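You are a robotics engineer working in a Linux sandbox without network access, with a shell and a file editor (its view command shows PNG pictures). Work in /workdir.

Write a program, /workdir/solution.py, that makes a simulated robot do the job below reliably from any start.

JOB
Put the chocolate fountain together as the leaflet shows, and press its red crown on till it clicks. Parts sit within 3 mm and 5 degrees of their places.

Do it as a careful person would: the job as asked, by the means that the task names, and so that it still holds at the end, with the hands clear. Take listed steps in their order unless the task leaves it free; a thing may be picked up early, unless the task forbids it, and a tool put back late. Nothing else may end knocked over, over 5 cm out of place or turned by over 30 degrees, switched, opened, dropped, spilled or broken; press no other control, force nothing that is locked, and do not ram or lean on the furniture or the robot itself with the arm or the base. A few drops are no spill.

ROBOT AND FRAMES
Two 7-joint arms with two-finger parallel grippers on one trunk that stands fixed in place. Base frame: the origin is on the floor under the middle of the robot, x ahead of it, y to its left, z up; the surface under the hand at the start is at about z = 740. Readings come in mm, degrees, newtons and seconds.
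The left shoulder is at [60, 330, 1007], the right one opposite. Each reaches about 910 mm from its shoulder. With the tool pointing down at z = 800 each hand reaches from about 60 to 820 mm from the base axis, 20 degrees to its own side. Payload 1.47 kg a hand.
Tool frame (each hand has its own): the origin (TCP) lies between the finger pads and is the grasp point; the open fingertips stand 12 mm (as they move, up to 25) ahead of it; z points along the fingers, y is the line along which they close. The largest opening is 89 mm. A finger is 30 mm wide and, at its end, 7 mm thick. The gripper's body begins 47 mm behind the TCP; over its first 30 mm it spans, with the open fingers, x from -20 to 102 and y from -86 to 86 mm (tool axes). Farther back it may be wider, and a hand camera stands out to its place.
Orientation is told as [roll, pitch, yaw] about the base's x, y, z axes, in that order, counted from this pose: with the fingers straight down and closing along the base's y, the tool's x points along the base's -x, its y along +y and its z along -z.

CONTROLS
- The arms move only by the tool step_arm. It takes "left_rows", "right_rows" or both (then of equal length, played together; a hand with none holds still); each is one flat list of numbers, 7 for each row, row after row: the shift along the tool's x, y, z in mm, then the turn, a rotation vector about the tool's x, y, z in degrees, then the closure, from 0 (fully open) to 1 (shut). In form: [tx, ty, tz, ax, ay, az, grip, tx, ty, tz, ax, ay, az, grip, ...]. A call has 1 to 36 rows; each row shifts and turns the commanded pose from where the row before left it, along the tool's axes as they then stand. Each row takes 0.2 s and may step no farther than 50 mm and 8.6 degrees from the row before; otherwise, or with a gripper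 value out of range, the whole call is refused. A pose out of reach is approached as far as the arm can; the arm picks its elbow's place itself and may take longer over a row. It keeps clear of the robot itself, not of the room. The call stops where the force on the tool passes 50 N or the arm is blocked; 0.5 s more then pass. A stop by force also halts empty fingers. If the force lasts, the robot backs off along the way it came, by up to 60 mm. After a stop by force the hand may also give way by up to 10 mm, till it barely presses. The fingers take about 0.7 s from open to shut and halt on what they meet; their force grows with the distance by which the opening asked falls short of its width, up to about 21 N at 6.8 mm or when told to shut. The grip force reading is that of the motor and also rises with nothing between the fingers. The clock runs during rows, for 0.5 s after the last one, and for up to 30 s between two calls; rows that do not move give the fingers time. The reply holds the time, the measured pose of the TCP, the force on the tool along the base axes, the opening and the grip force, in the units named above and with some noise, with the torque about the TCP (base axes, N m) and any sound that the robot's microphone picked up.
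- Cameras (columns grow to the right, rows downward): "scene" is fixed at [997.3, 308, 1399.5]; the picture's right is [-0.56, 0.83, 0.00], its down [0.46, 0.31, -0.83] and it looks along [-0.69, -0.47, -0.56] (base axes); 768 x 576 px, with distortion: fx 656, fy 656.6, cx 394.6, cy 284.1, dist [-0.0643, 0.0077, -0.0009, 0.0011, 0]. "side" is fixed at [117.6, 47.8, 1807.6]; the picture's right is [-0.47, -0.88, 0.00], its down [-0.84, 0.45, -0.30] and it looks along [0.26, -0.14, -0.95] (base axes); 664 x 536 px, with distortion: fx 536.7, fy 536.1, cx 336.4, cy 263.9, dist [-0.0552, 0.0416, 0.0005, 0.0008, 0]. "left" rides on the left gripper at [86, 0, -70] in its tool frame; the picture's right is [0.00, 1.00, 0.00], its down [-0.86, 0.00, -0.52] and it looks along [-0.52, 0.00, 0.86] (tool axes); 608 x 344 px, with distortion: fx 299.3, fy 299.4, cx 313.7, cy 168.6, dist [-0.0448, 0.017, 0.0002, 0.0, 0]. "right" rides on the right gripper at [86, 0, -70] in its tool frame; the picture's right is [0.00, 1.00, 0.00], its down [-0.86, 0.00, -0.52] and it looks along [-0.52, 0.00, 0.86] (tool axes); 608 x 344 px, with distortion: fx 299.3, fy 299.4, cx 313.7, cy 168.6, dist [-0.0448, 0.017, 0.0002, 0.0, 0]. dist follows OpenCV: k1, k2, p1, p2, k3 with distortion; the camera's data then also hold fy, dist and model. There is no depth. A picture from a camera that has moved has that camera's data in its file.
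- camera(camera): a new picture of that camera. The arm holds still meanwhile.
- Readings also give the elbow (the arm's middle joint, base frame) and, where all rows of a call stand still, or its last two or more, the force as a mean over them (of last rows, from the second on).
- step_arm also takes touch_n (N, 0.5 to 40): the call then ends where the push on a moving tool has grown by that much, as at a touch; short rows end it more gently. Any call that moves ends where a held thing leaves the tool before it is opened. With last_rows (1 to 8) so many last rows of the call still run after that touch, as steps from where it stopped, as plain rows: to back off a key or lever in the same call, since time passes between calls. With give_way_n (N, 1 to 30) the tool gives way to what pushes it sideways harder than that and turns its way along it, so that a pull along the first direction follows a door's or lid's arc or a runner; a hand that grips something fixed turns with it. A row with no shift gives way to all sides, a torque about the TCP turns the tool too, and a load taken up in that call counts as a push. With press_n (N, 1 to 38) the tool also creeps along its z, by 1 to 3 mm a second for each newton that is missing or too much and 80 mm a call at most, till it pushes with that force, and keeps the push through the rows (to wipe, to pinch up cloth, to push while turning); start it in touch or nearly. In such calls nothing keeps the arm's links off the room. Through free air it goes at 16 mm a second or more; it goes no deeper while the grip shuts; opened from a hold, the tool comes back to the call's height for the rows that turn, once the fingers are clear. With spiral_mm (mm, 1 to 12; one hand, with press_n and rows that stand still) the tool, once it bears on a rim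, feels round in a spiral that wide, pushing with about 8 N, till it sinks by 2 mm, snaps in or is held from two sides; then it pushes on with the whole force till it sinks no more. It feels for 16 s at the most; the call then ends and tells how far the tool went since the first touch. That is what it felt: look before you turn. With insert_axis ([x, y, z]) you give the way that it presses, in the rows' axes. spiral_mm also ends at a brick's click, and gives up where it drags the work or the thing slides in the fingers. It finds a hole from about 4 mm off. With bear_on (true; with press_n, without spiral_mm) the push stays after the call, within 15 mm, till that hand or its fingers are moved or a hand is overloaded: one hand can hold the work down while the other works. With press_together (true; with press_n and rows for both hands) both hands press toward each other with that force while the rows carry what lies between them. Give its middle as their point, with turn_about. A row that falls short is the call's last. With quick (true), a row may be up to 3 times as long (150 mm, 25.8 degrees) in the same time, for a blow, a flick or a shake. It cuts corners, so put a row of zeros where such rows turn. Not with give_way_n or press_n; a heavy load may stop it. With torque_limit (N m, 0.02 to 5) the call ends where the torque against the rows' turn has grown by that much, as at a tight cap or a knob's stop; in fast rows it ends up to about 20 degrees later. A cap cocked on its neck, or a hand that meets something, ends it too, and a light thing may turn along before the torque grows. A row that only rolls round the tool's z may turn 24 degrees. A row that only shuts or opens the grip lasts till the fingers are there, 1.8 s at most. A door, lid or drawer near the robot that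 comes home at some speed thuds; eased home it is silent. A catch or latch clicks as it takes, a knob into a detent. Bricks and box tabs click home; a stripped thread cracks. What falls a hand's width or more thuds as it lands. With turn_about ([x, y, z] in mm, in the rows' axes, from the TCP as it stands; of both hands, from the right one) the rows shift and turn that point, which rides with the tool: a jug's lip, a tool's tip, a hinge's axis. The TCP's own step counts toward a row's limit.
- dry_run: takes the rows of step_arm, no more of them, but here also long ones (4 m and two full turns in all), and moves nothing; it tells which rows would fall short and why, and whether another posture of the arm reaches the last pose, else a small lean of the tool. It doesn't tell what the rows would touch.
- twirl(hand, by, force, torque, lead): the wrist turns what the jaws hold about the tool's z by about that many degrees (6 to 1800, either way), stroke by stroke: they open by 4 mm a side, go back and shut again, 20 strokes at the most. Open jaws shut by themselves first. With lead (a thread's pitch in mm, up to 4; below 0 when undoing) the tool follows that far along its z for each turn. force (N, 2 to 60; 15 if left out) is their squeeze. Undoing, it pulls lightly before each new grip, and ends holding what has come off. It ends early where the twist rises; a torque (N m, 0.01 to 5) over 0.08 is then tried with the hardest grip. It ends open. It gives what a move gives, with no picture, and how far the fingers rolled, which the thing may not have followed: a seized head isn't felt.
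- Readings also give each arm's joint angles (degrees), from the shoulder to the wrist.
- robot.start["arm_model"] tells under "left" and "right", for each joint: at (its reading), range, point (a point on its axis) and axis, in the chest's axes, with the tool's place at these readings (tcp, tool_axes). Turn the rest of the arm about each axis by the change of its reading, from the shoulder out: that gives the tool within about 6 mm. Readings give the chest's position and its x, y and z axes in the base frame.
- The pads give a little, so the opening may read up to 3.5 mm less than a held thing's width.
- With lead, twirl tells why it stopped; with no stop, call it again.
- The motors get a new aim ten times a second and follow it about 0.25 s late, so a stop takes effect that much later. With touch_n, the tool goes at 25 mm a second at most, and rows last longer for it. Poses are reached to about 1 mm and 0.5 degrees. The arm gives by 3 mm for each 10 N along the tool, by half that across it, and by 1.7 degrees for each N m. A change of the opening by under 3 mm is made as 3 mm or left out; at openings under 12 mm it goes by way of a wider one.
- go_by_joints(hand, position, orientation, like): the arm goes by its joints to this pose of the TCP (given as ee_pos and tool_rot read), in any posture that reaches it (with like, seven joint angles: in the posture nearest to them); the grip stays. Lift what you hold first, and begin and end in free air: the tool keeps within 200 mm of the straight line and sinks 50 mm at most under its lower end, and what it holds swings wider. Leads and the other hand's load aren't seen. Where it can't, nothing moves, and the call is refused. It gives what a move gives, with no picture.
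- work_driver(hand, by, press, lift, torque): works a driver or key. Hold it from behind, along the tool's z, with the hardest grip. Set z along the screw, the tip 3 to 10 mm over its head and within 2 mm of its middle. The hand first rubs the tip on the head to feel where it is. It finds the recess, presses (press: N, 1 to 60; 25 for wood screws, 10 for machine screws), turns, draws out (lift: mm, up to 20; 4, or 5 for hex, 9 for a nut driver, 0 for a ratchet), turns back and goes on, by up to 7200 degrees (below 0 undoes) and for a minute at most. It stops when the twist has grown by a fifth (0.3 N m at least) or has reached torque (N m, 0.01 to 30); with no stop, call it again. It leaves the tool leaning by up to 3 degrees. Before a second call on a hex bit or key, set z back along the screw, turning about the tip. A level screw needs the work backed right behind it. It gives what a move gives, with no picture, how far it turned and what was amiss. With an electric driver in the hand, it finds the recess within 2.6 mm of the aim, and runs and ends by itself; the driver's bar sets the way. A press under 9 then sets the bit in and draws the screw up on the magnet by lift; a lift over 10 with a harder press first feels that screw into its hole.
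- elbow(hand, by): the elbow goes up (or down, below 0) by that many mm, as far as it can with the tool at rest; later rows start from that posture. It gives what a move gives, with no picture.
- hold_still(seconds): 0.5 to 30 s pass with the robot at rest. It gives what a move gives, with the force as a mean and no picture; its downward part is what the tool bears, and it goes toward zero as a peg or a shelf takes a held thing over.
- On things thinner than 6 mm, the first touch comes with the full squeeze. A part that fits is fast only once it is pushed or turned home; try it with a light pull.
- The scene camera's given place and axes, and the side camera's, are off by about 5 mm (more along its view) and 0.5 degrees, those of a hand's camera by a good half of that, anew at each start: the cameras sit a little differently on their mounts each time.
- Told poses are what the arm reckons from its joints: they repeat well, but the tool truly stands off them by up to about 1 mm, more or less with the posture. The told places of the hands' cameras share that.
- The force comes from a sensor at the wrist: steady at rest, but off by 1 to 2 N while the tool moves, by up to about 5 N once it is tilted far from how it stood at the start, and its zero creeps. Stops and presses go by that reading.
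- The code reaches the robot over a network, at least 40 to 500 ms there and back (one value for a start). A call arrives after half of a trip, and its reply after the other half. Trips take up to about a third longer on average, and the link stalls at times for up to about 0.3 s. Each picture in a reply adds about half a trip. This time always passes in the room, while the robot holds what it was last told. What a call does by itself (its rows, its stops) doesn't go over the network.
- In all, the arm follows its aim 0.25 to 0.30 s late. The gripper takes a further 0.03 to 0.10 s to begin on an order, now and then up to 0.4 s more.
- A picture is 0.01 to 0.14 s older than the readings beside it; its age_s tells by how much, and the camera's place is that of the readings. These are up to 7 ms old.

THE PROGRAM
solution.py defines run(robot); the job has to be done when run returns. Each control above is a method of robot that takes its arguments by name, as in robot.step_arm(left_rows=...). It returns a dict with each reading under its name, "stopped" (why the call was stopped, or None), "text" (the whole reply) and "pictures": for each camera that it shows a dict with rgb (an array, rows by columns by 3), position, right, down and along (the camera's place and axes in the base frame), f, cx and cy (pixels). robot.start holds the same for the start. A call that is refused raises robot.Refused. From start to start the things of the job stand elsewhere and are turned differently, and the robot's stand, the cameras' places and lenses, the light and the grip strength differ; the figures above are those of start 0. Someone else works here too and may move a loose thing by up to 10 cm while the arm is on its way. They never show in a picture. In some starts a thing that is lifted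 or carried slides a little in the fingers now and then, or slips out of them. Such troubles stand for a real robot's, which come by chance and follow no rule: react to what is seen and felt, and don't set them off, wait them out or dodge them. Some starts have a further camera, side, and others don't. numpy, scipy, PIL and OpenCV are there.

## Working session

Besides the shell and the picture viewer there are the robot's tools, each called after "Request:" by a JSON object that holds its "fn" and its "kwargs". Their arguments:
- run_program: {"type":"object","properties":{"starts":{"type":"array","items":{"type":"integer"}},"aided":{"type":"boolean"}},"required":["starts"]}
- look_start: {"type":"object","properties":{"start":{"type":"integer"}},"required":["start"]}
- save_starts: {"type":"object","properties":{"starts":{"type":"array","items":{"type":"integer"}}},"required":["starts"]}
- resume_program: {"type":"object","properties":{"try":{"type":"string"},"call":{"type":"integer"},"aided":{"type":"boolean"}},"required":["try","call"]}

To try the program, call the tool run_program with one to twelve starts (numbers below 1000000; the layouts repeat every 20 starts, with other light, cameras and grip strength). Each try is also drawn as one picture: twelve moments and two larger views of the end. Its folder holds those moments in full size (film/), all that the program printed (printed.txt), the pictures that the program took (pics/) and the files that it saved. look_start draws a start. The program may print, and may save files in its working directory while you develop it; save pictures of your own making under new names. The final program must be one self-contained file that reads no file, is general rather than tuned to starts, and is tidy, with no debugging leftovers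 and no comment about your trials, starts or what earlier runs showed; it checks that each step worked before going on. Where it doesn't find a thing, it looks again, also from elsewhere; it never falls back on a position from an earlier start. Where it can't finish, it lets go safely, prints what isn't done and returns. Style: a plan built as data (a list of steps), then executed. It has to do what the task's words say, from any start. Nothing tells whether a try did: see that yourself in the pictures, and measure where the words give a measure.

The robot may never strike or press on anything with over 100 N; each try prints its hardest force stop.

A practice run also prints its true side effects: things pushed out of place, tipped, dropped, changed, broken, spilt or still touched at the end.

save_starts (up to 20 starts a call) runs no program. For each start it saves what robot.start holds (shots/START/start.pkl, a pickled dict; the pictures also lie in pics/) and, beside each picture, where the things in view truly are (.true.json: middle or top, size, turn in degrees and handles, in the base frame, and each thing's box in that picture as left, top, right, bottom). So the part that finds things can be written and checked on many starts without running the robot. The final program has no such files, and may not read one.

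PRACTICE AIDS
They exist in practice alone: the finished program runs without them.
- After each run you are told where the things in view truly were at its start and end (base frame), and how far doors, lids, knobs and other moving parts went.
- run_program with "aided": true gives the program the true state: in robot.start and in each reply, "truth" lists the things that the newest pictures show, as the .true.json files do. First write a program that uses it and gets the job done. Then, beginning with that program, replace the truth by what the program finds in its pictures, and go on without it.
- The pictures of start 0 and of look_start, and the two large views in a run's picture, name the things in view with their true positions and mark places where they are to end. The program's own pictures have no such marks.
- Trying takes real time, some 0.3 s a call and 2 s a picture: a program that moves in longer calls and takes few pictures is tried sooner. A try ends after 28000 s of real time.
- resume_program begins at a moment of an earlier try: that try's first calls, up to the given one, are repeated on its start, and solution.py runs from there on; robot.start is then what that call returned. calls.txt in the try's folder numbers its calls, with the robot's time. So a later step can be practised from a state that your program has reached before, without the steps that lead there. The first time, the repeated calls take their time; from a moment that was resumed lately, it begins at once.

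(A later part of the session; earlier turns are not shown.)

```bash
cd /workdir && cat src/e_vision.py src/f_arms.py src/g_plan.py
```

```text
# ------------------------------------------------------------------------------------------------------ vision

FULL_OPENING = 89.0
PAD_HALF_WIDTH = 15.0
CAMERA = Pose(np.array([86.2, 0.0, -69.2]),
              Rotation.from_matrix([[0, -0.8559, -0.5172], [1, 0, 0], [0, -0.5172, 0.8559]]).as_matrix())


def fingertip(opening):
    """How far the fingertips stand ahead of the TCP."""
    return np.sqrt(55.0 ** 2 - (opening / 2 - 9.0) ** 2) - 30.0


def finger_boxes(opening):
    return [np.array([[-17, side * (opening / 2 - 0.7), -45], [17, side * (opening / 2 + 15), fingertip(opening) + 1.5]])
            for side in (-1, 1)]


class View:
    """An undistorted picture with its camera, its edges and its colour classes.

    arms: the balls of the arms that may be in the way. mounts: the corrections of the cameras' told poses.
    """

    def __init__(self, name, picture, arms, mounts, tcp=None, opening=None):
        self.name, self.mounts, self.opening, self.offset = name, mounts, opening, np.zeros(3)
        axes = np.array([picture["right"], picture["down"], picture["along"]], float).T
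        self.told = Pose(np.array(picture["position"], float), Rotation.from_matrix(axes).as_matrix())
        if name in HANDS:
            self.tool = Pose(tcp, self.told.R @ CAMERA.R.T)
            self.told = self.tool @ CAMERA
        self.focal = np.array([picture["f"], picture.get("fy", picture["f"])], np.float32)
        self.centre = np.array([picture["cx"], picture["cy"]], np.float32)
        self.size = np.array(picture["rgb"].shape[1::-1], np.float32)
        lens = np.array([[self.focal[0], 0, self.centre[0]], [0, self.focal[1], self.centre[1]], [0, 0, 1]])
        maps = cv2.initUndistortRectifyMap(lens, np.array(picture.get("dist", np.zeros(5)), float), None, lens,
                                           picture["rgb"].shape[1::-1], cv2.CV_32FC1)
        rgb = cv2.remap(picture["rgb"].astype(np.float32), *maps, cv2.INTER_CUBIC, borderMode=cv2.BORDER_REPLICATE)
        self.rgb = cv2.GaussianBlur(np.maximum(rgb, 0), (0, 0), 0.6)
        log = np.log(cv2.GaussianBlur(self.rgb, (0, 0), 0.6) + 20)
        slope = cv2.Sobel(log, cv2.CV_32F, 1, 0, scale=1 / 8) + 1j * cv2.Sobel(log, cv2.CV_32F, 0, 1, scale=1 / 8)
        self.edge = (np.sum(slope ** 2, -1) / (np.sum(np.abs(slope) ** 2, -1) + 0.045 ** 2)).astype(np.complex64)
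        self.colour = self.colour_classes(log)
        self.covered = self.robot_depths(*map(np.concatenate, zip(*arms)))

    @staticmethod
    def colour_classes(log):
        redness, yellowness, light = log[..., 0] - log[..., 1], log[..., 1] - log[..., 2], log[..., 1]
        woody = (yellowness > 0.15) & (redness < 0.45) & (light > np.percentile(light, 95) - 0.7)
        tint, shine = (np.median(yellowness[woody]), np.median(light[woody])) if woody.mean() > 0.03 else (0.38, 5.0)
        yellow, red = ramp(yellowness, tint - 0.24, tint - 0.12), ramp(redness - yellowness, 0.15, 0.35)
        dark = ramp(light, shine - 0.3, shine - 0.8)
        return {"wood": yellow * (1 - red), "red": red, "grey": np.maximum(1 - yellow, dark) * (1 - red),
                "any": 1 - red}

    def robot_depths(self, centres, radii):
        """For each pixel, the depth beyond which the robot hides everything."""
        depths = np.full(self.edge.shape, 1e5, np.float32)
        local = self.camera.inward(centres)
        for k in np.argsort(-local[:, 2]):
            if local[k, 2] > radii[k] and length(local[k, :2]) < 3 * local[k, 2]:
                size = self.focal[0] * radii[k] / local[k, 2]
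                cv2.circle(depths, self.project(centres[k]).astype(int).tolist(), int(size), local[k, 2], -1)
        for box in finger_boxes(self.opening) if self.name in HANDS else []:
            corners = self.project(self.tool.outward(grid(*box.T))).astype(np.int32)
            cv2.fillConvexPoly(depths, cv2.convexHull(corners), 135)
        return depths

    @property
    def camera(self):
        """The told pose, corrected by what is known of the camera's mount."""
        return (self.told @ self.mounts[self.name]).shifted(self.offset)

    def sharpness(self, point):
        """Pixels for each mm at the point's distance."""
        return self.focal[0] / length(self.camera.p - point)

    def project(self, points):
        return self.pixels(self.camera.inward(points))

    def pixels(self, local):
        return local[..., :2] / np.maximum(local[..., 2:], 1.0) * self.focal + self.centre

    def inside(self, pixels, border=3):
        return np.all((pixels > border) & (pixels < self.size - 1 - border), -1)

    def sample(self, layer, points, shifts=np.zeros((1, 3))):
        """A layer's values at the shifted points, and which of these are in sight."""
        camera = self.camera
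        local = camera.inward(points).astype(np.float32) + (shifts @ camera.R).astype(np.float32)[:, None]
        pixels = self.pixels(local)
        spots = np.clip(pixels + 0.5, 0, self.size - 1).astype(np.int32)
        index = spots[..., 1] * layer.shape[1] + spots[..., 0]
        return layer.take(index), self.inside(pixels) & (local[..., 2] < self.covered.take(index))

    def unhidden(self, points, bodies):
        """Which points lie neither behind the bodies nor, close up, behind the fingers."""
        eye, hidden = self.camera.p, np.zeros(len(points), bool)
        sight = unit(points - eye)
        for body in bodies:
            near = length(np.cross(sight, body.middle - eye)) < body.shape.reach
            if near.any():
                hidden[near] |= body.shape.hides(body.pose.inward(points[near]), body.pose.inward(eye))
        near = self.camera.inward(points)[:, 2] < 140
        for box in finger_boxes(self.opening) if self.name in HANDS and near.any() else []:
            start = self.tool.inward(points[near])
            ends = (box[:, None] - start) / (self.tool.inward(eye) - start + 1e-9)
            hidden[near] |= np.maximum(ends.min(0).max(1), 0) < np.minimum(ends.max(0).min(1), 1)
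        return ~hidden

    def edges(self, body, others, pixels_apart):
        """The body's unhidden edge points, their unit normals in the picture, and how many it shows when clear."""
        eye = body.pose.inward(self.camera.p)
        points, tangents, probes = body.shape.edges(eye, pixels_apart / self.sharpness(body.middle))
        seen = ~body.shape.hides(probes, eye)
        count = seen.sum()
        seen &= self.unhidden(body.pose.outward(probes), [other for other in others if other is not body])
        points, tangents = body.pose.outward(points[seen]), tangents[seen] @ body.pose.R.T
        along = unit(self.project(points + 0.1 * tangents) - self.project(points))
        return points, along[:, ::-1] * [1, -1], count

    def match(self, bodies, others=(), shifts=np.zeros((1, 3)), pixels_apart=6):
        """For each shift of the bodies: how well they match the picture, and which share of them it shows."""
        tally, others = np.zeros((5, len(shifts))), {*bodies, *others}
        for body in bodies:
            points, normals, count = self.edges(body, others, pixels_apart)
            edge, seen = self.sample(self.edge, points, shifts)
            support = (edge * ((normals[:, 0] - 1j * normals[:, 1]) ** 2).astype(np.complex64)).real
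            skin = body.pose.outward(body.shape.skin(body.pose.inward(self.camera.p)))
            colour, painted = self.sample(self.colour[body.shape.colour], skin[self.unhidden(skin, others)], shifts)
            tally[:4] += [np.sum(support * seen, 1), seen.sum(1), np.sum(colour * painted, 1), painted.sum(1)]
            tally[4] += count
        support, seen, colour, painted, count = tally
        return support / (seen + 10) * (0.3 + 0.7 * np.minimum(1.4 * colour / (painted + 1), 1)), seen / (count + 1)

    def misses(self, pixels, normals, reach):
        """How far along its normal the best edge near each pixel lies, and how much that is to be trusted."""
        steps = np.arange(-reach - 1, reach + 1.01, 0.5)
        line = pixels[:, None] + steps[:, None] * normals[:, None]
        along = (normals[:, ::-1] * [1, -1])[:, None]
        profile = sum(cv2.remap(self.rgb, (line + side * along).astype(np.float32), None, cv2.INTER_CUBIC)
                      for side in (-1.2, 0, 1.2)) / 3
        slope = length(profile[:, 2:] - profile[:, :-2])
        contrast = slope / (profile[:, 1:-1].mean(-1) + 30)
        peak = (slope[:, 1:-1] >= slope[:, :-2]) & (slope[:, 1:-1] > slope[:, 2:])
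        trust = peak * contrast[:, 1:-1] ** 2 / (contrast[:, 1:-1] ** 2 + 0.06 ** 2)
        best = np.argmax(trust * np.exp(-(steps[2:-2] / reach) ** 2), 1)
        rows = np.arange(len(pixels))
        low, mid, high = (slope[rows, best + k] for k in range(3))
        between = np.clip(0.25 * (high - low) / np.maximum(2 * mid - low - high, 1e-6), -0.25, 0.25)
        return steps[2:-2][best] + between, trust[rows, best]


def seek(views, bodies, others, reach, step, slack=0.0):
    """The best level shift of the bodies within reach (x, y), and its score; the views may disagree by slack."""
    xs, ys = span(reach[0], step), span(reach[1], step)
    shifts, tile = grid(xs, ys, [0]).reshape(len(xs), len(ys), 3), 28
    total, weight = np.zeros((2, len(xs), len(ys)))
    for view in views:
        score, share = np.zeros((2, len(xs), len(ys)))
        for i, j in grid(range(0, len(xs), tile), range(0, len(ys), tile)).astype(int):
            part = np.s_[i:i + tile, j:j + tile]
            centre, flat = shifts[part].mean((0, 1)), shifts[part].reshape(-1, 3)
            if view.inside(view.project(bodies[0].middle + flat[::7]), -60).any():
                moved = [Body(body.name, body.pose.shifted(centre)) for body in bodies]
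                matches = view.match(moved, others, flat - centre)
                score[part], share[part] = (layer.reshape(shifts[part].shape[:2]) for layer in matches)
        total += ndimage.maximum_filter(score, 1 + 2 * int(slack / step)) * share
        weight += share
    score = total / (weight + 0.25)
    for other in others:
        if isinstance(other.shape, Shape) and max(other.pose.p[2], bodies[0].pose.p[2]) < TABLE_Z + 30:
            apart = length((bodies[0].middle + shifts - other.middle)[..., :2])
            score[apart < 0.8 * max(other.shape.radius, bodies[0].shape.radius)] = 0
    score = 0.9 * score + 0.1 * ndimage.uniform_filter(score, 1 + 2 * int(slack / step))
    return shifts.reshape(-1, 3)[score.argmax()], score.max()


def fit(sightings, freedoms, others=(), views=(), cameras=(), reaches=(4, 3, 2, 2, 1.5, 1.5)):
    """Moves bodies so that their edges lie on those in the pictures.

    sightings: pairs (view, body). freedoms: triples (bodies that move as one, frame, spreads), the spreads being
    the expected shifts and turns along the frame's axes, about its origin. The small errors of place of the given
    views, and the mounts of the given cameras, are fitted as well.
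    """
    for view in views:
        view.offset = np.zeros(3)
    others = {*others, *(body for bodies, _, _ in freedoms for body in bodies)}
    spreads = np.concatenate([spread for _, _, spread in freedoms]
                             + [np.repeat([3, 0.4] if name in HANDS else [8, 0.7], 3) for name in cameras]
                             + [[0.4 if cameras else 1.2] * 3] * len(views))
    first_camera, first_view = 6 * len(freedoms), 6 * (len(freedoms) + len(cameras))
    stiffness, total = 1 / np.maximum(spreads, 1e-4) ** 2, np.zeros(len(spreads))

    def leverage(points, pull, frame):
        return np.hstack([pull @ frame.R, np.radians(np.cross(points - frame.p, pull) @ frame.R)])

    for reach in reaches:
        normal, wanted = np.diag(stiffness), -stiffness * total
        for view, body in sightings:
            points, normals, _ = view.edges(body, others, 4)
            pixels = view.project(points)
            seen = view.inside(pixels, reach + 3) & view.sample(view.edge, points)[1][0]
            if seen.sum() < 8:
                continue
            points, normals, pixels = points[seen], normals[seen], pixels[seen]
            miss, trust = view.misses(pixels, normals, reach)
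            weight = trust / (1 + (miss / (0.35 * reach)) ** 2)
            weight *= min(1.0, 80 / (weight.sum() + 1e-9)) / 0.4 ** 2
            pull = np.stack([np.sum((view.project(points + 0.1 * axis) - pixels) * normals, 1) / 0.1
                             for axis in np.eye(3)], 1)
            rows = np.zeros((len(points), len(spreads)))
            for k, (bodies, frame, _) in enumerate(freedoms):
                if body in bodies:
                    rows[:, 6 * k:6 * k + 6] = leverage(points, pull, frame)
            if view.name in cameras:
                k = first_camera + 6 * cameras.index(view.name)
                rows[:, k:k + 6] = -leverage(points, pull, view.camera)
            if view in views:
                k = first_view + 3 * views.index(view)
                rows[:, k:k + 3] = -pull
            normal += rows.T @ (rows * weight[:, None])
            wanted += rows.T @ (miss * weight)
        change = np.linalg.solve(normal, wanted)
        total += change
        for k, (bodies, frame, _) in enumerate(freedoms):
            motion = frame @ Pose(change[6 * k:6 * k + 3], turn(change[6 * k + 3:6 * k + 6])) @ frame.inverse()
            for body in bodies:
                body.pose = motion @ body.pose
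        for name, step in zip(cameras, change[first_camera:first_view].reshape(-1, 6)):
            views[0].mounts[name] = views[0].mounts[name] @ Pose(step[:3], turn(step[3:]))
        for k, view in enumerate(views):
            view.offset = view.offset + change[first_view + 3 * k:first_view + 3 * k + 3]


# -------------------------------------------------------------------------------------------------------- arms

# For each link, balls (ahead, outward, up, radius) about the shoulder that enclose it when all joints read zero.
LINK_BALLS = [
    [(0, 0, 0, 52), (0, -35, 0, 50)],
    [(0, -95, 0, 50), (0, -92, 65, 50), (0, -88, 125, 48), (0, -10, 130, 50), (0, 0, 180, 47)],
    [(2, 0, 235, 48), (25, -5, 280, 48), (52, -5, 293, 48), (52, 35, 293, 48)],
    [(52, 95, 293, 46), (15, 88, 335, 46), (-25, 72, 378, 46), (-25, 5, 378, 46), (-25, 0, 430, 46), (-25, 0, 480, 46)],
    [(-25, 35, 525, 38), (-25, 72, 580, 34), (-25, 68, 635, 42)],
    [(-25, 15, 635, 44), (-25, -25, 635, 44), (-65, 0, 630, 44), (-101, 0, 622, 44), (-101, 0, 680, 40)],
]
LINK_DOUBT = 10.0
PALM_BALLS = [(0, -30, -70, 23), (0, 0, -70, 23), (0, 30, -70, 23), (0, -25, -100, 30), (0, 25, -100, 30),
              (0, -18, -130, 36), (0, 18, -130, 36), (0, 0, -168, 42), (-40, -12, -92, 19), (-40, 12, -92, 19),
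              (-40, 0, -108, 21), (92, 0, -80, 19), (68, 0, -103, 13), (48, 0, -117, 14)]


def hand_balls(opening):
    """Balls (x, y, z, radius) in the tool's frame that enclose the hand."""
    inner, tip = opening / 2, fingertip(opening)
    finger = ([(x, inner + 4, tip - 4, 4) for x in (-11, 0, 11)]
              + [(x, inner + 7, tip - back, 7) for x in (-8, 8) for back in (15, 28)]
              + [(0, inner + 13, tip - 42, 14), (0, inner / 2 + 36, -40, 17), (0, inner / 2 + 44, -60, 20)])
    return np.vstack([PALM_BALLS, finger, np.multiply(finger, [1, -1, 1, 1])])


class Arm:
    """One arm's kinematics; joint angles come as arrays with seven of them in the last axis."""

    def __init__(self, start, hand):
        model = start["arm_model"][hand]
        chest = Pose(np.array(start["chest position"], float), np.array(start["chest axes"], float).T)
        self.rest, self.limits = np.array(model["at"]), np.array(model["range"]).T
        self.points, self.axes = chest.outward(np.array(model["point"])), unit(np.array(model["axis"]) @ chest.R.T)
        self.crosses = np.cross(np.eye(3), self.axes[:, None])
        self.tool_at_rest = chest @ Pose(np.array(model["tcp"]), turn(turn_vector(np.array(model["tool_axes"]).T)))
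        self.shoulder, self.side = self.points[0], np.sign(model["point"][0][1])
        self.centres = [link.inward(np.array(balls)[:, :3] * [1, self.side, 1] @ chest.R.T + self.shoulder)
                        for link, balls in zip(self.links(np.zeros(7)), LINK_BALLS)]
        self.radii = np.vstack(LINK_BALLS)[:, 3] + LINK_DOUBT

    def links(self, joints):
        """How each link has moved from where the model tells it."""
        angles, links = np.radians(joints - self.rest)[..., None, None], [ORIGIN]
        for k, (cross, point) in enumerate(zip(self.crosses, self.points)):
            R = np.eye(3) + np.sin(angles[..., k, :, :]) * cross + (1 - np.cos(angles[..., k, :, :])) * (cross @ cross)
            links.append(links[-1] @ Pose(point - R @ point, R))
        return links[1:]

    def tool(self, joints):
        return self.links(joints)[-1] @ self.tool_at_rest

    def balls(self, joints, tool_balls):
        """Centres and radii of the arm's balls, followed by those that ride on the tool."""
        links = self.links(joints)
        centres = [link.outward(points) for link, points in zip(links, self.centres)]
        centres.append((links[-1] @ self.tool_at_rest).outward(tool_balls[:, :3]))
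        return np.concatenate(centres, -2), np.concatenate([self.radii, tool_balls[:, 3]])

    def jacobian(self, joints):
        links = self.links(joints)
        tool = links[-1] @ self.tool_at_rest
        axes = np.stack([link.R @ axis for link, axis in zip(links, self.axes)], -2)
        levers = np.stack([tool.p - link.p - link.R @ point for link, point in zip(links, self.points)], -2)
        return tool, np.concatenate([np.cross(axes, levers) / 300, axes], -1)

    def solve(self, goal, joints, rounds):
        """Moves the joints by least steps, as step_arm does, to the goal; also tells which got there."""
        for _ in range(rounds):
            tool, slopes = self.jacobian(joints)
            twist = np.cross(tool.R, goal.R, axis=-2).sum(-1) / 2
            miss = np.concatenate([(goal.p - tool.p) / 300, twist], -1)
            normal = np.swapaxes(slopes, -1, -2) @ slopes + 3e-4 * np.eye(6)
            step = np.degrees(slopes @ np.linalg.solve(normal, miss[..., None]))[..., 0]
            joints = joints + step / np.maximum(length(step) / 30, 1)[..., None]
        tool = self.tool(joints)
        return joints, (length(goal.p - tool.p) < 1) & (np.abs(goal.R - tool.R).max((-1, -2)) < 0.01)

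    def strain(self, joints):
        """The cost of standing near the joints' limits or near a singular posture."""
        room = np.minimum(joints - self.limits[0], self.limits[1] - joints).min(-1)
        agility = np.linalg.svd(self.jacobian(joints)[1], compute_uv=False)[..., -1]
        cost = 30 * ramp(room, 25, 6) + 40 * ramp(agility, 0.3, 0.1)
        return np.where((room > 6) & (joints[..., 3] > 35) & (joints[..., 5] < 140) & (agility > 0.08), cost, np.inf)


# -------------------------------------------------------------------------------------------------------- room

TABLE_WIDTH = 880.0
WALL_GAP = 10.0
WAY_MARGIN = 22.0


class Room:
    """What the arms must keep clear of, and the planning of their postures and ways.

    The table stands against a wall on its right and has an armchair on its left.
    """

    def __init__(self, start):
        self.arms = {hand: Arm(start, hand) for hand in HANDS}
        self.joints = {hand: np.array(start[f"{hand}_joint angles"]) for hand in HANDS}
        self.pole = np.array(start["chest position"][:2]) + [-80, 0]
        self.bodies, self.floor = {}, TABLE_Z
        self.random = np.random.default_rng(0)
        centres, radii = self.arm_balls("right")
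        self.wall = np.min(centres[:, 1] - radii)

    @property
    def middle(self):
        """The y of the table's middle."""
        return self.wall + WALL_GAP + TABLE_WIDTH / 2

    @contextmanager
    def keeping_high(self):
        """While it isn't known where everything stands, the arms stay above all of it."""
        self.floor = TABLE_Z + 250
        try:
            yield
        finally:
            self.floor = TABLE_Z

    def arm_balls(self, hand, postures=None):
        postures = np.array([self.joints[hand]] if postures is None else postures)
        centres, radii = self.arms[hand].balls(postures, hand_balls(FULL_OPENING))
        return centres.reshape(-1, 3), np.tile(radii, len(postures))

    def distance(self, points, ignore=()):
        """How far the points are from the furniture and the things on the table."""
        chair = self.wall + WALL_GAP + TABLE_WIDTH
        distance = np.minimum.reduce([points[..., 2] - np.where(points[..., 0] > 200, self.floor, TABLE_Z),
                                      points[..., 1] - self.wall,
                                      box_distance(points, [430, chair, 0], [1500, chair + 900, 990]),
                                      length(points[..., :2] - self.pole) - 30])
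        for body in self.bodies.values():
            if body.name not in ignore:
                near = length(points - body.middle) < body.shape.reach + 140
                distance[near] = np.minimum(distance[near], body.shape.distance(body.pose.inward(points[near])))
        return distance

    def gaps(self, hand, joints, tool_balls, ignore=(), avoid=None):
        """The free space about each ball of the arm; what rides on the tool may touch the ignored bodies.

        avoid: postures of the other arm to keep clear of, in place of the one that it has.
        """
        arm = self.arms[hand]
        centres, radii = arm.balls(joints, tool_balls)
        count = len(arm.radii)
        distance = np.concatenate([self.distance(centres[..., :count, :]),
                                   self.distance(centres[..., count:, :], ignore)], -1)
        for other, stand in self.arms.items():
            first = count - 8 if other == hand else 0
            column = np.hypot(length(centres[..., first:, :2] - stand.shoulder[:2]),
                              np.maximum(centres[..., first:, 2] - stand.shoulder[2], 0)) - 70
            distance[..., first:] = np.minimum(distance[..., first:], column)
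            if other != hand and (avoid is None or len(avoid)):
                others, sizes = self.arm_balls(other, avoid)
                apart = cdist(centres.reshape(-1, 3), others) - sizes - 15
                distance = np.minimum(distance, apart.min(1).reshape(distance.shape))
        return distance - radii

    def postures(self, hand, track, tool_balls, ignore=(), costs=0.0, margin=0.0, avoid=None):
        """Ways to follow one of the tracks, the best first: (cost, which track, joints at each of its poses).

        track: the tool's successive poses, each an array with one entry for each alternative.
        """
        arm, count = self.arms[hand], len(track[0].p)
        spare = np.min([(self.distance(poses.outward(tool_balls[:, :3]), ignore) - tool_balls[:, 3]).min(1)
                        for poses in track], 0)
        costs = np.broadcast_to(costs, count)
        which = np.array([k for k in np.argsort(costs, kind="stable") if spare[k] > margin][:72], int)
        which = np.repeat(which, max(10, 500 // (len(which) + 1)))
        if len(which) == 0:
            return []
        bearing = np.degrees(np.arctan2(*(track[0].p[which] - arm.shoulder)[:, 1::-1].T))
        joints = [0, -10, 0, 110, 0, 70, 0] + self.random.normal(size=(len(which), 7)) * [10, 20, 10, 20, 50, 25, 120]
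        joints[:, :3] += np.outer(self.random.uniform(-100, 100, len(which)), [1, 0, -1])
        joints[:, 0] -= bearing
        joints[::8] = self.joints[hand]
        joints, reached = arm.solve(track[0][which], joints, 25)
        ways, which = (joints[reached, None] + 180) % 360 - 180, which[reached]
        burden = np.zeros(len(which))
        for poses in track:
            joints, reached = arm.solve(poses[which], ways[:, -1], 5)
            gaps = self.gaps(hand, joints, tool_balls, ignore, avoid)
            arm_gap, tool_gap = gaps[:, :len(arm.radii)].min(1), gaps[:, len(arm.radii):].min(1)
            cost = arm.strain(joints) + 60 * ramp(arm_gap, 50, 0) ** 2 + 40 * ramp(tool_gap, 20, 0) ** 2
            burden = np.maximum(burden, cost)
            good = (reached & (arm_gap > 0) & (tool_gap > margin) & np.isfinite(burden)
                    & (np.abs(joints - ways[:, -1]).max(1) < 45))
            ways, which, burden = np.hstack([ways, joints[:, None]])[good], which[good], burden[good]
        cost = burden + costs[which] + 0.12 * length(ways[:, 0] - self.joints[hand])
        return [(cost[k], which[k], ways[k, 1:]) for k in np.argsort(cost)]

    def is_open(self, hand, start, goal, tool_balls, axis):
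        """Whether the straight way between two postures is free, and keeps the held part's axis near upright."""
        joints = np.linspace(start, goal, int(np.abs(goal - start).max() / 2.5) + 3)
        gaps = self.gaps(hand, joints, tool_balls)
        if np.any(gaps < np.minimum(WAY_MARGIN, np.minimum(gaps[0], gaps[-1]) - 2)):
            return False
        if axis is None:
            return True
        rise = (self.arms[hand].tool(joints).R @ axis)[:, 2]
        return rise.min() > min(np.cos(np.radians(18)), rise[0] - 0.02, rise[-1] - 0.02)

    def route(self, hand, goal, tool_balls, axis=None):
        """Postures to pass through, on straight ways in joint space, to the goal; None if none are found."""
        arm, start = self.arms[hand], self.joints[hand]
        if self.is_open(hand, start, goal, tool_balls, axis):
            return [goal]
        share = np.clip(self.random.uniform(-0.2, 1.2, (300, 1)), 0, 1)
        joints = start + share * (goal - start) + self.random.normal(size=(300, 7)) * self.random.uniform(0, 30, (300, 1))
        tools = arm.tool(joints).shifted(np.outer(self.random.uniform(0, 220, 300), UP))
        if axis is not None:
            tools.R = aligning(tools.R @ axis, UP) @ tools.R
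        joints, reached = arm.solve(tools, joints, 12)
        good = reached & np.isfinite(arm.strain(joints)) & (self.gaps(hand, joints, tool_balls).min(1) > WAY_MARGIN)
        nodes = np.vstack([start, goal, joints[good]])
        apart = cdist(nodes, nodes)
        weights, checked = apart + apart ** 2 / 400 + 30, set()
        while len(checked) < 250:
            before = dijkstra(weights, indices=1, return_predecessors=True)[1]
            if before[0] < 0:
                break
            way = [0]
            while way[-1] != 1:
                way.append(before[way[-1]])
            for a, b in zip(way, way[1:]):
                if (a, b) not in checked and not self.is_open(hand, nodes[a], nodes[b], tool_balls, axis):
                    weights[a, b] = weights[b, a] = 0
                checked.add((a, b))
            if all(weights[a, b] for a, b in zip(way, way[1:])):
                return list(nodes[way[1:]])
        return None


# -------------------------------------------------------------------------------------------------------- plan

@dataclass(frozen=True)
class Grasp:
    """A way to hold a part.

    tilt: of the tool from the vertical. cost: against other grasps. short: how far above its seat the part
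    has to be let go, for the hand to stay off the tower.
    """
    tilt: float
    cost: float = 0.0
    short: float = 0.0


ANY_TILT = (Grasp(0), Grasp(15, 25), Grasp(30, 50), Grasp(45, 90))


@dataclass(frozen=True)
class Step:
    """One step of the job.

    fit, seat: the heights of the part's bottom over the table where its fit gets tight, and when it is home.
    width: between the fingers.
    floor: the height of the fingertips over the part's bottom. proud: how far above its seat it rests unpressed.
    sway: how far it is looked for turned in the fingers. spiral: how wide the hand may feel round where it catches.
    """
    action: str
    part: str
    onto: str
    fit: float
    seat: float
    width: float
    floor: float
    grasps: tuple = ANY_TILT
    proud: float = 0.0
    sway: float = 15.0
    spiral: float = 4.0

    def held(self, grasp):
        """The part's pose in the tool's frame."""
        sine, cosine = np.sin(np.radians(grasp.tilt)), np.cos(np.radians(grasp.tilt))
        up, ahead = np.array([-sine, 0, -cosine]), np.array([-cosine, 0, sine])
        corner = np.array([PAD_HALF_WIDTH, 0, fingertip(self.width)])
        inset = PAD_HALF_WIDTH * (1 - grasp.tilt / 45) ** 2
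        return Pose(corner + inset * ahead - self.floor * up, np.array([ahead, np.cross(up, ahead), up]).T)

    @property
    def opening(self):
        return min(self.width + 26, FULL_OPENING)


PLAN = [
    Step("place", "basin", "base", fit=84, seat=62, width=25, floor=7, grasps=ANY_TILT[:3]),
    Step("place", "auger", "base", fit=99, seat=84, width=23.5, floor=114, spiral=0),
    Step("place", "tower", "basin", fit=84, seat=66, width=33.4, floor=130, spiral=0),
    Step("place", "large tier", "tower", fit=140, seat=108, width=53.6, floor=23,
         grasps=(Grasp(45), Grasp(0, 200, 42), Grasp(20, 220, 40))),
    Step("place", "middle tier", "tower", fit=175, seat=143, width=48, floor=20,
         grasps=(Grasp(0, 0, 8), Grasp(15, 25, 7), Grasp(30, 40), Grasp(45, 80))),
    Step("place", "small tier", "tower", fit=212, seat=178, width=43.5, floor=17),
    Step("place", "crown", "tower", fit=226.5, seat=214, width=55.5, floor=14, proud=1.5),
    Step("press", "crown", "tower", fit=226.5, seat=214, width=46, floor=30),
    Step("place", "guide", "crown", fit=244.5, seat=230, width=15.6, floor=18, sway=0, spiral=0),
]
```

```bash
cd /workdir && cat src/h_motion.py src/i_sight.py
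```

```text
# ------------------------------------------------------------------------------------------------------ motion

BEARINGS = np.arange(0.0, 360.0, 15.0)


class Setback(Exception):
    """Something that didn't work, and can be tried afresh."""


class Motion:
    """The robot's readings, moves and pictures."""

    def __init__(self, robot):
        self.robot, self.state, self.room = robot, dict(robot.start), Room(robot.start)
        self.closure = {hand: float(np.clip(1 - self.opening(hand) / FULL_OPENING, 0, 1)) for hand in HANDS}
        self.mounts = dict.fromkeys([*HANDS, "scene", "side"], ORIGIN)
        self.load = dict.fromkeys(HANDS)
        self.clicks = 0

    def call(self, control, **arguments):
        """Runs a control; returns why it was stopped, if it was."""
        reply = getattr(self.robot, control)(**arguments)
        self.state.update(reply)
        self.room.joints = {hand: np.array(self.state[f"{hand}_joint angles"]) for hand in HANDS}
        self.clicks += bool(re.search(r"heard:.*(snap|click)", reply["text"]))
        return reply["stopped"]

    def tool(self, hand):
        R = Rotation.from_euler("xyz", self.state[f"{hand}_tool_rot"], degrees=True).as_matrix()
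        return Pose(np.array(self.state[f"{hand}_ee_pos"], float), R @ TOOL_DOWN)

    def opening(self, hand):
        return self.state[f"{hand}_gripper_width"]

    def force(self, hand):
        return np.array(self.state[f"{hand}_contact_force"], float)

    def view(self, camera):
        """The newest picture of a camera."""
        picture, arms = self.state["pictures"][camera], [self.room.arm_balls(hand) for hand in HANDS if hand != camera]
        if camera in HANDS:
            return View(camera, picture, arms, self.mounts, self.tool(camera).p, self.opening(camera))
        return View(camera, picture, arms, self.mounts)

    def look(self, camera):
        self.call("camera", camera=camera)
        return self.view(camera)

    def play(self, hand, rows, **options):
        flat = [float(number) for row in rows for number in (*row, self.closure[hand])]
        return self.call("step_arm", **{f"{hand}_rows": flat}, **options)

    def grip(self, hand, opening):
        self.closure[hand] = float(np.clip(1 - opening / FULL_OPENING, 0, 1))
        self.play(hand, np.zeros((2, 6)))

    def move(self, hand, goal, stride=20.0, **options):
        """Moves the tool on a straight line."""
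        way = self.tool(hand).inverse() @ goal
        twist = turn_vector(way.R)
        count = int(np.clip(max(length(way.p) / stride, length(twist) / 5) + 1, 1, 36))
        shifts = way.p @ turn(np.outer(np.arange(count), twist / count)) / count
        return self.play(hand, np.hstack([shifts, np.tile(twist / count, (count, 1))]), **options)

    def tool_balls(self, hand):
        balls, load = hand_balls(self.opening(hand)), self.load[hand]
        if load is None:
            return balls
        carried = load.shape.balls()
        return np.vstack([balls, np.column_stack([load.pose.outward(carried[:, :3]), carried[:, 3]])])

    def travel(self, hand, choices, goals):
        """Goes by the joints to one of the goals, in the best posture that can be reached; returns which goal."""
        arm, load = self.room.arms[hand], self.load[hand]
        for _, which, postures in choices[:3] + choices[3:60:8]:
            way = self.room.route(hand, postures[0], self.tool_balls(hand), load and load.pose.axis)
            if way is None:
                continue
            stops = []
            for start, end in zip([self.room.joints[hand]] + way, way):
                stops += list(np.linspace(start, end, int(np.abs(end - start).max() / 60) + 2)[1:])
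            try:
                for joints in stops:
                    pose = goals[which] if joints is stops[-1] else arm.tool(joints)
                    angles = Rotation.from_matrix(pose.R @ TOOL_DOWN).as_euler("xyz", degrees=True)
                    stopped = self.call("go_by_joints", hand=hand, position=pose.p.tolist(),
                                        orientation=angles.tolist(), like=joints.tolist())
                    if stopped:
                        raise Setback(f"the {hand} arm was {stopped}")
            except self.robot.Refused:
                continue
            return which
        raise Setback(f"the {hand} arm finds no free way")

    def look_at(self, hand, point, distance, bearing=None, tilt=0.0, avoid=None):
        """Takes a picture of a point from about that distance, bearing and tilt of the tool."""
        bearings, tilts, distances = grid(BEARINGS, [0, 15, 30, 45], [distance, 1.2 * distance]).T
        R = about_vertical(bearings) @ turn(np.outer(tilts, [0, -1, 0])) @ TOOL_DOWN
        goals = Pose(point - R @ CAMERA.p - distances[:, None] * (R @ CAMERA.axis), R)
        costs = np.abs(tilts - tilt) + 100 * (distances / distance - 1)
        if bearing is not None:
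            costs += np.abs((bearings - bearing + 180) % 360 - 180)
        self.travel(hand, self.room.postures(hand, [goals], self.tool_balls(hand), (), costs, 20, avoid), goals)
        return self.look(hand)


# ------------------------------------------------------------------------------------------------------ finding

FOUND = 0.3
LIKELY = 0.24
GONE = 0.2
LEVEL = [20, 20, 0, 0, 0, 0]
SURVEY = [(480, 260, 90, 440), (480, 230, 0, 460), (500, 60, -90, 440)]
CLOSE_LOOKS = [(230, 20, 0), (250, -90, 30)]
LOOSE_PARTS = ["base", "basin", "large tier", "middle tier", "small tier", "crown", "guide", "tower", "auger"]


def find_wall(views):
    """The wall's y, from where the table's wood ends on the right; None if that isn't in sight."""
    ys, xs = np.arange(-900, -330, 2.0), np.arange(300, 900, 10.0)
    points, evidence = grid(ys, xs, [TABLE_Z])[:, [1, 0, 2]], np.zeros(len(ys))
    for view in views:
        wood, seen = (layer.reshape(len(ys), -1) for layer in view.sample(view.colour["wood"], points))
        step = ndimage.convolve1d(wood, np.repeat([1, -1], 15) / 15, axis=0)
        evidence += np.sum(step * ndimage.minimum_filter1d(seen, 30, axis=0), 1)
    return ys[evidence.argmax()] - WALL_GAP if evidence.max() > 12 else None


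def stances(name, spot):
    """The ways in which a thing may stand at a spot; each is a list of bodies."""
    standing = upright(*spot[:2])
    if name == "leaflet":
        return [[Body(name, Pose(standing.p, R))] for R in about_vertical(span(21, 3.0))]
    if name == "auger":
        return [[Body(name, Pose(standing.p + SHAPES["peg"].bulk[0, 2] * UP, R)), Body("peg", standing)]
                for R in about_vertical(np.arange(0.0, 360.0, 72.0))]
    return [[Body(name, standing)]]


def freedom(bodies, spreads):
    """Lets the bodies move as one; a screw may also turn about its axis."""
    spin = 30 if bodies[0].shape is SHAPES["auger"] else 3 if bodies[0].shape is SHAPES["leaflet"] else 0
    return bodies, Pose(bodies[0].pose.p, np.eye(3)), np.add(spreads, [0, 0, 0, 0, 0, spin])


class Sight(Motion):
    """Finds the things and keeps track of them.

    stack: the parts of the fountain that are in place. lost: the names of things that have to be looked for.
    """

    def __init__(self, robot):
        super().__init__(robot)
        self.bodies, self.stack, self.lost = self.room.bodies, [], set()

    def others(self, bodies):
        names = self.lost | {body.name for body in bodies}
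        held = [Body(load.name, self.tool(hand) @ load.pose) for hand, load in self.load.items() if load]
        return [body for body in [*self.bodies.values(), *held] if body.name not in names]

    def together(self, name):
        """The thing, and what it stands on or bears."""
        body, peg = self.bodies[name], self.bodies.get("peg")
        if body in self.stack:
            return self.stack
        return [body, peg] if peg and name == "auger" and length(body.pose.p - peg.pose.p) < 15 else [body]

    def search(self, views, choices, reach, slack=0.0):
        """The choice of bodies, shifted within reach, that best matches the views, and its score."""
        sharpness = max(view.sharpness(choices[0][0].middle) for view in views)
        step = np.clip(2.7 / sharpness, 1.0, 5.0) * (2 if choices[0][0].name == "leaflet" else 1)
        others = self.others(choices[0])
        results = [seek(views, bodies, others, reach, step, slack) for bodies in choices]
        best = max(range(len(choices)), key=lambda k: results[k][1])
        return [Body(body.name, body.pose.shifted(results[best][0])) for body in choices[best]], results[best][1]

    def overview(self, hand):
        """Pictures of that hand's side of the table."""
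        side, views = self.room.arms[hand].side, []
        for x, y, bearing, distance in SURVEY:
            with suppress(Setback):
                point = np.array([x, self.room.middle + side * y, TABLE_Z])
                views.append(self.look_at(hand, point, distance, side * bearing))
        return views

    def survey(self):
        """Finds the wall and all things on the table, and how each hand's camera sits on its mount."""
        room = self.room
        first = [self.view(camera) for camera in self.state["pictures"]]
        room.wall = find_wall(first) or room.wall
        with room.keeping_high():
            views = self.overview("left") + self.overview("right")
        room.wall = find_wall(views) or room.wall
        for name in ["leaflet"] + LOOSE_PARTS:
            x, reach = (800, (160, 260)) if name == "leaflet" else (560, (350, 450))
            bodies, score = self.search(views + first * (name == "leaflet"), stances(name, (x, room.middle)), reach, 8)
            self.note("survey", name, bodies[0].pose.p, score)
            self.bodies.update({body.name: body for body in bodies})
            if score < LIKELY:
                self.lost.add(name)
        self.stack.append(self.bodies["base"])
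        self.calibrate(views, (9, 7, 5, 4, 3, 2))
        for hand, arm in room.arms.items():
            for distance, bearing, tilt in CLOSE_LOOKS:
                self.find_lost(hand)
                with suppress(Setback):
                    views.append(self.look_at(hand, self.stack[0].middle, distance, arm.side * bearing, tilt))
                    self.check_table(views[-1])
            self.look_at(hand, self.stack[0].middle + 90 * UP, 380, -arm.side * 80, 30)
        scene = self.look("scene")
        shift = seek([scene], self.stack + self.others(self.stack), [], (30, 30), 2.5)[0]
        self.mounts["scene"] = Pose(-shift @ scene.told.R, np.eye(3))
        self.calibrate(views + [scene], (6, 5, 4, 3, 2, 2, 1.5, 1.5))

    def presence(self, view, bodies):
        """How well the view shows the bodies near their place; None if it doesn't show enough of that place."""
        if view.match(bodies, self.others(bodies))[1][0] < 0.35:
            return None
        return self.search([view], [bodies], (10, 10))[1]

    def check_table(self, view):
        """Notes the things that the view should show and doesn't."""
        for name in set(LOOSE_PARTS) & set(self.bodies) - self.lost:
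            bodies = self.together(name)
            if bodies[0].name == name and view.match(bodies, self.others(bodies))[1][0] > 0.7:
                self.note("check", name, self.bodies[name].pose.p, self.presence(view, bodies), length(view.camera.p - bodies[0].middle))
                if self.presence(view, bodies) < GONE:
                    self.lost.add(name)

    def calibrate(self, views, reaches):
        bodies = self.others([])
        sightings = [(view, body) for view in views for body in bodies if (self.presence(view, [body]) or 0) > GONE]
        leaflet = [body for body in bodies if body.name == "leaflet"]
        parts = [freedom([body], LEVEL) for body in bodies if body not in leaflet]
        fit([pair for pair in sightings if pair[1] not in leaflet], parts, leaflet, views, [*HANDS, "scene"], reaches)
        fit([(view, body) for view in views for body in leaflet], [freedom([body], LEVEL) for body in leaflet],
            bodies, reaches=(8, 6, 4, 3))

    def score(self, views, bodies, shifts=np.zeros((1, 3))):
        """How well the views show the shifted bodies; the sharper views count for more."""
        scores, shares = np.swapaxes([view.match(bodies, self.others(bodies), shifts) for view in views], 0, 1)
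        sharpness = np.array([view.sharpness(bodies[0].middle) for view in views])
        return sharpness @ (scores * shares) / (sharpness @ shares + 0.1 * sharpness.mean())

    def confirm(self, views, bodies, reach=10):
        """Corrects where the bodies stand, if the views show them within reach of there."""
        moved = self.search(views, [bodies], (reach, reach))[0]
        fit([(view, body) for view in views for body in moved], [freedom(moved, [4, 4, 0, 0, 0, 0])],
            self.others(bodies), views)
        self.note("confirm", bodies[0].name, moved[0].pose.p, self.score(views, moved)[0])
        if self.score(views, moved)[0] < FOUND:
            return False
        for body, found in zip(bodies, moved):
            body.pose = found.pose
        return True

    def find_lost(self, hand):
        """Looks for the things that aren't where they were, near there and then all over the table."""
        hands = [hand for hand in (hand, other_hand(hand)) if not self.load[hand]]
        for name in sorted(self.lost):
            views, spot = [], np.array([*self.bodies[name].pose.p[:2], TABLE_Z])
            with self.room.keeping_high():
                for hand, bearing in product(hands, (None, 0, 90, -90)):
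                    with suppress(Setback):
                        views.append(self.look_at(hand, spot, 400, bearing))
                        if self.recognise(views, name, spot, 160):
                            break
                else:
                    views += [view for hand in hands for view in self.overview(hand)]
                    if not (views and self.recognise(views, name, (560, self.room.middle), 450)):
                        raise Setback(f"the {name} can't be found")

    def recognise(self, views, name, spot, reach):
        choices = [self.stack] if name == "base" else stances(name, spot)
        bodies, score = self.search(views, choices, (reach, reach))
        self.note("again", name, bodies[0].pose.p, score)
        if score < FOUND or not self.confirm(views, bodies):
            return False
        for body in bodies:
            self.bodies.setdefault(body.name, body).pose = body.pose
        self.lost.remove(name)
        return True
```

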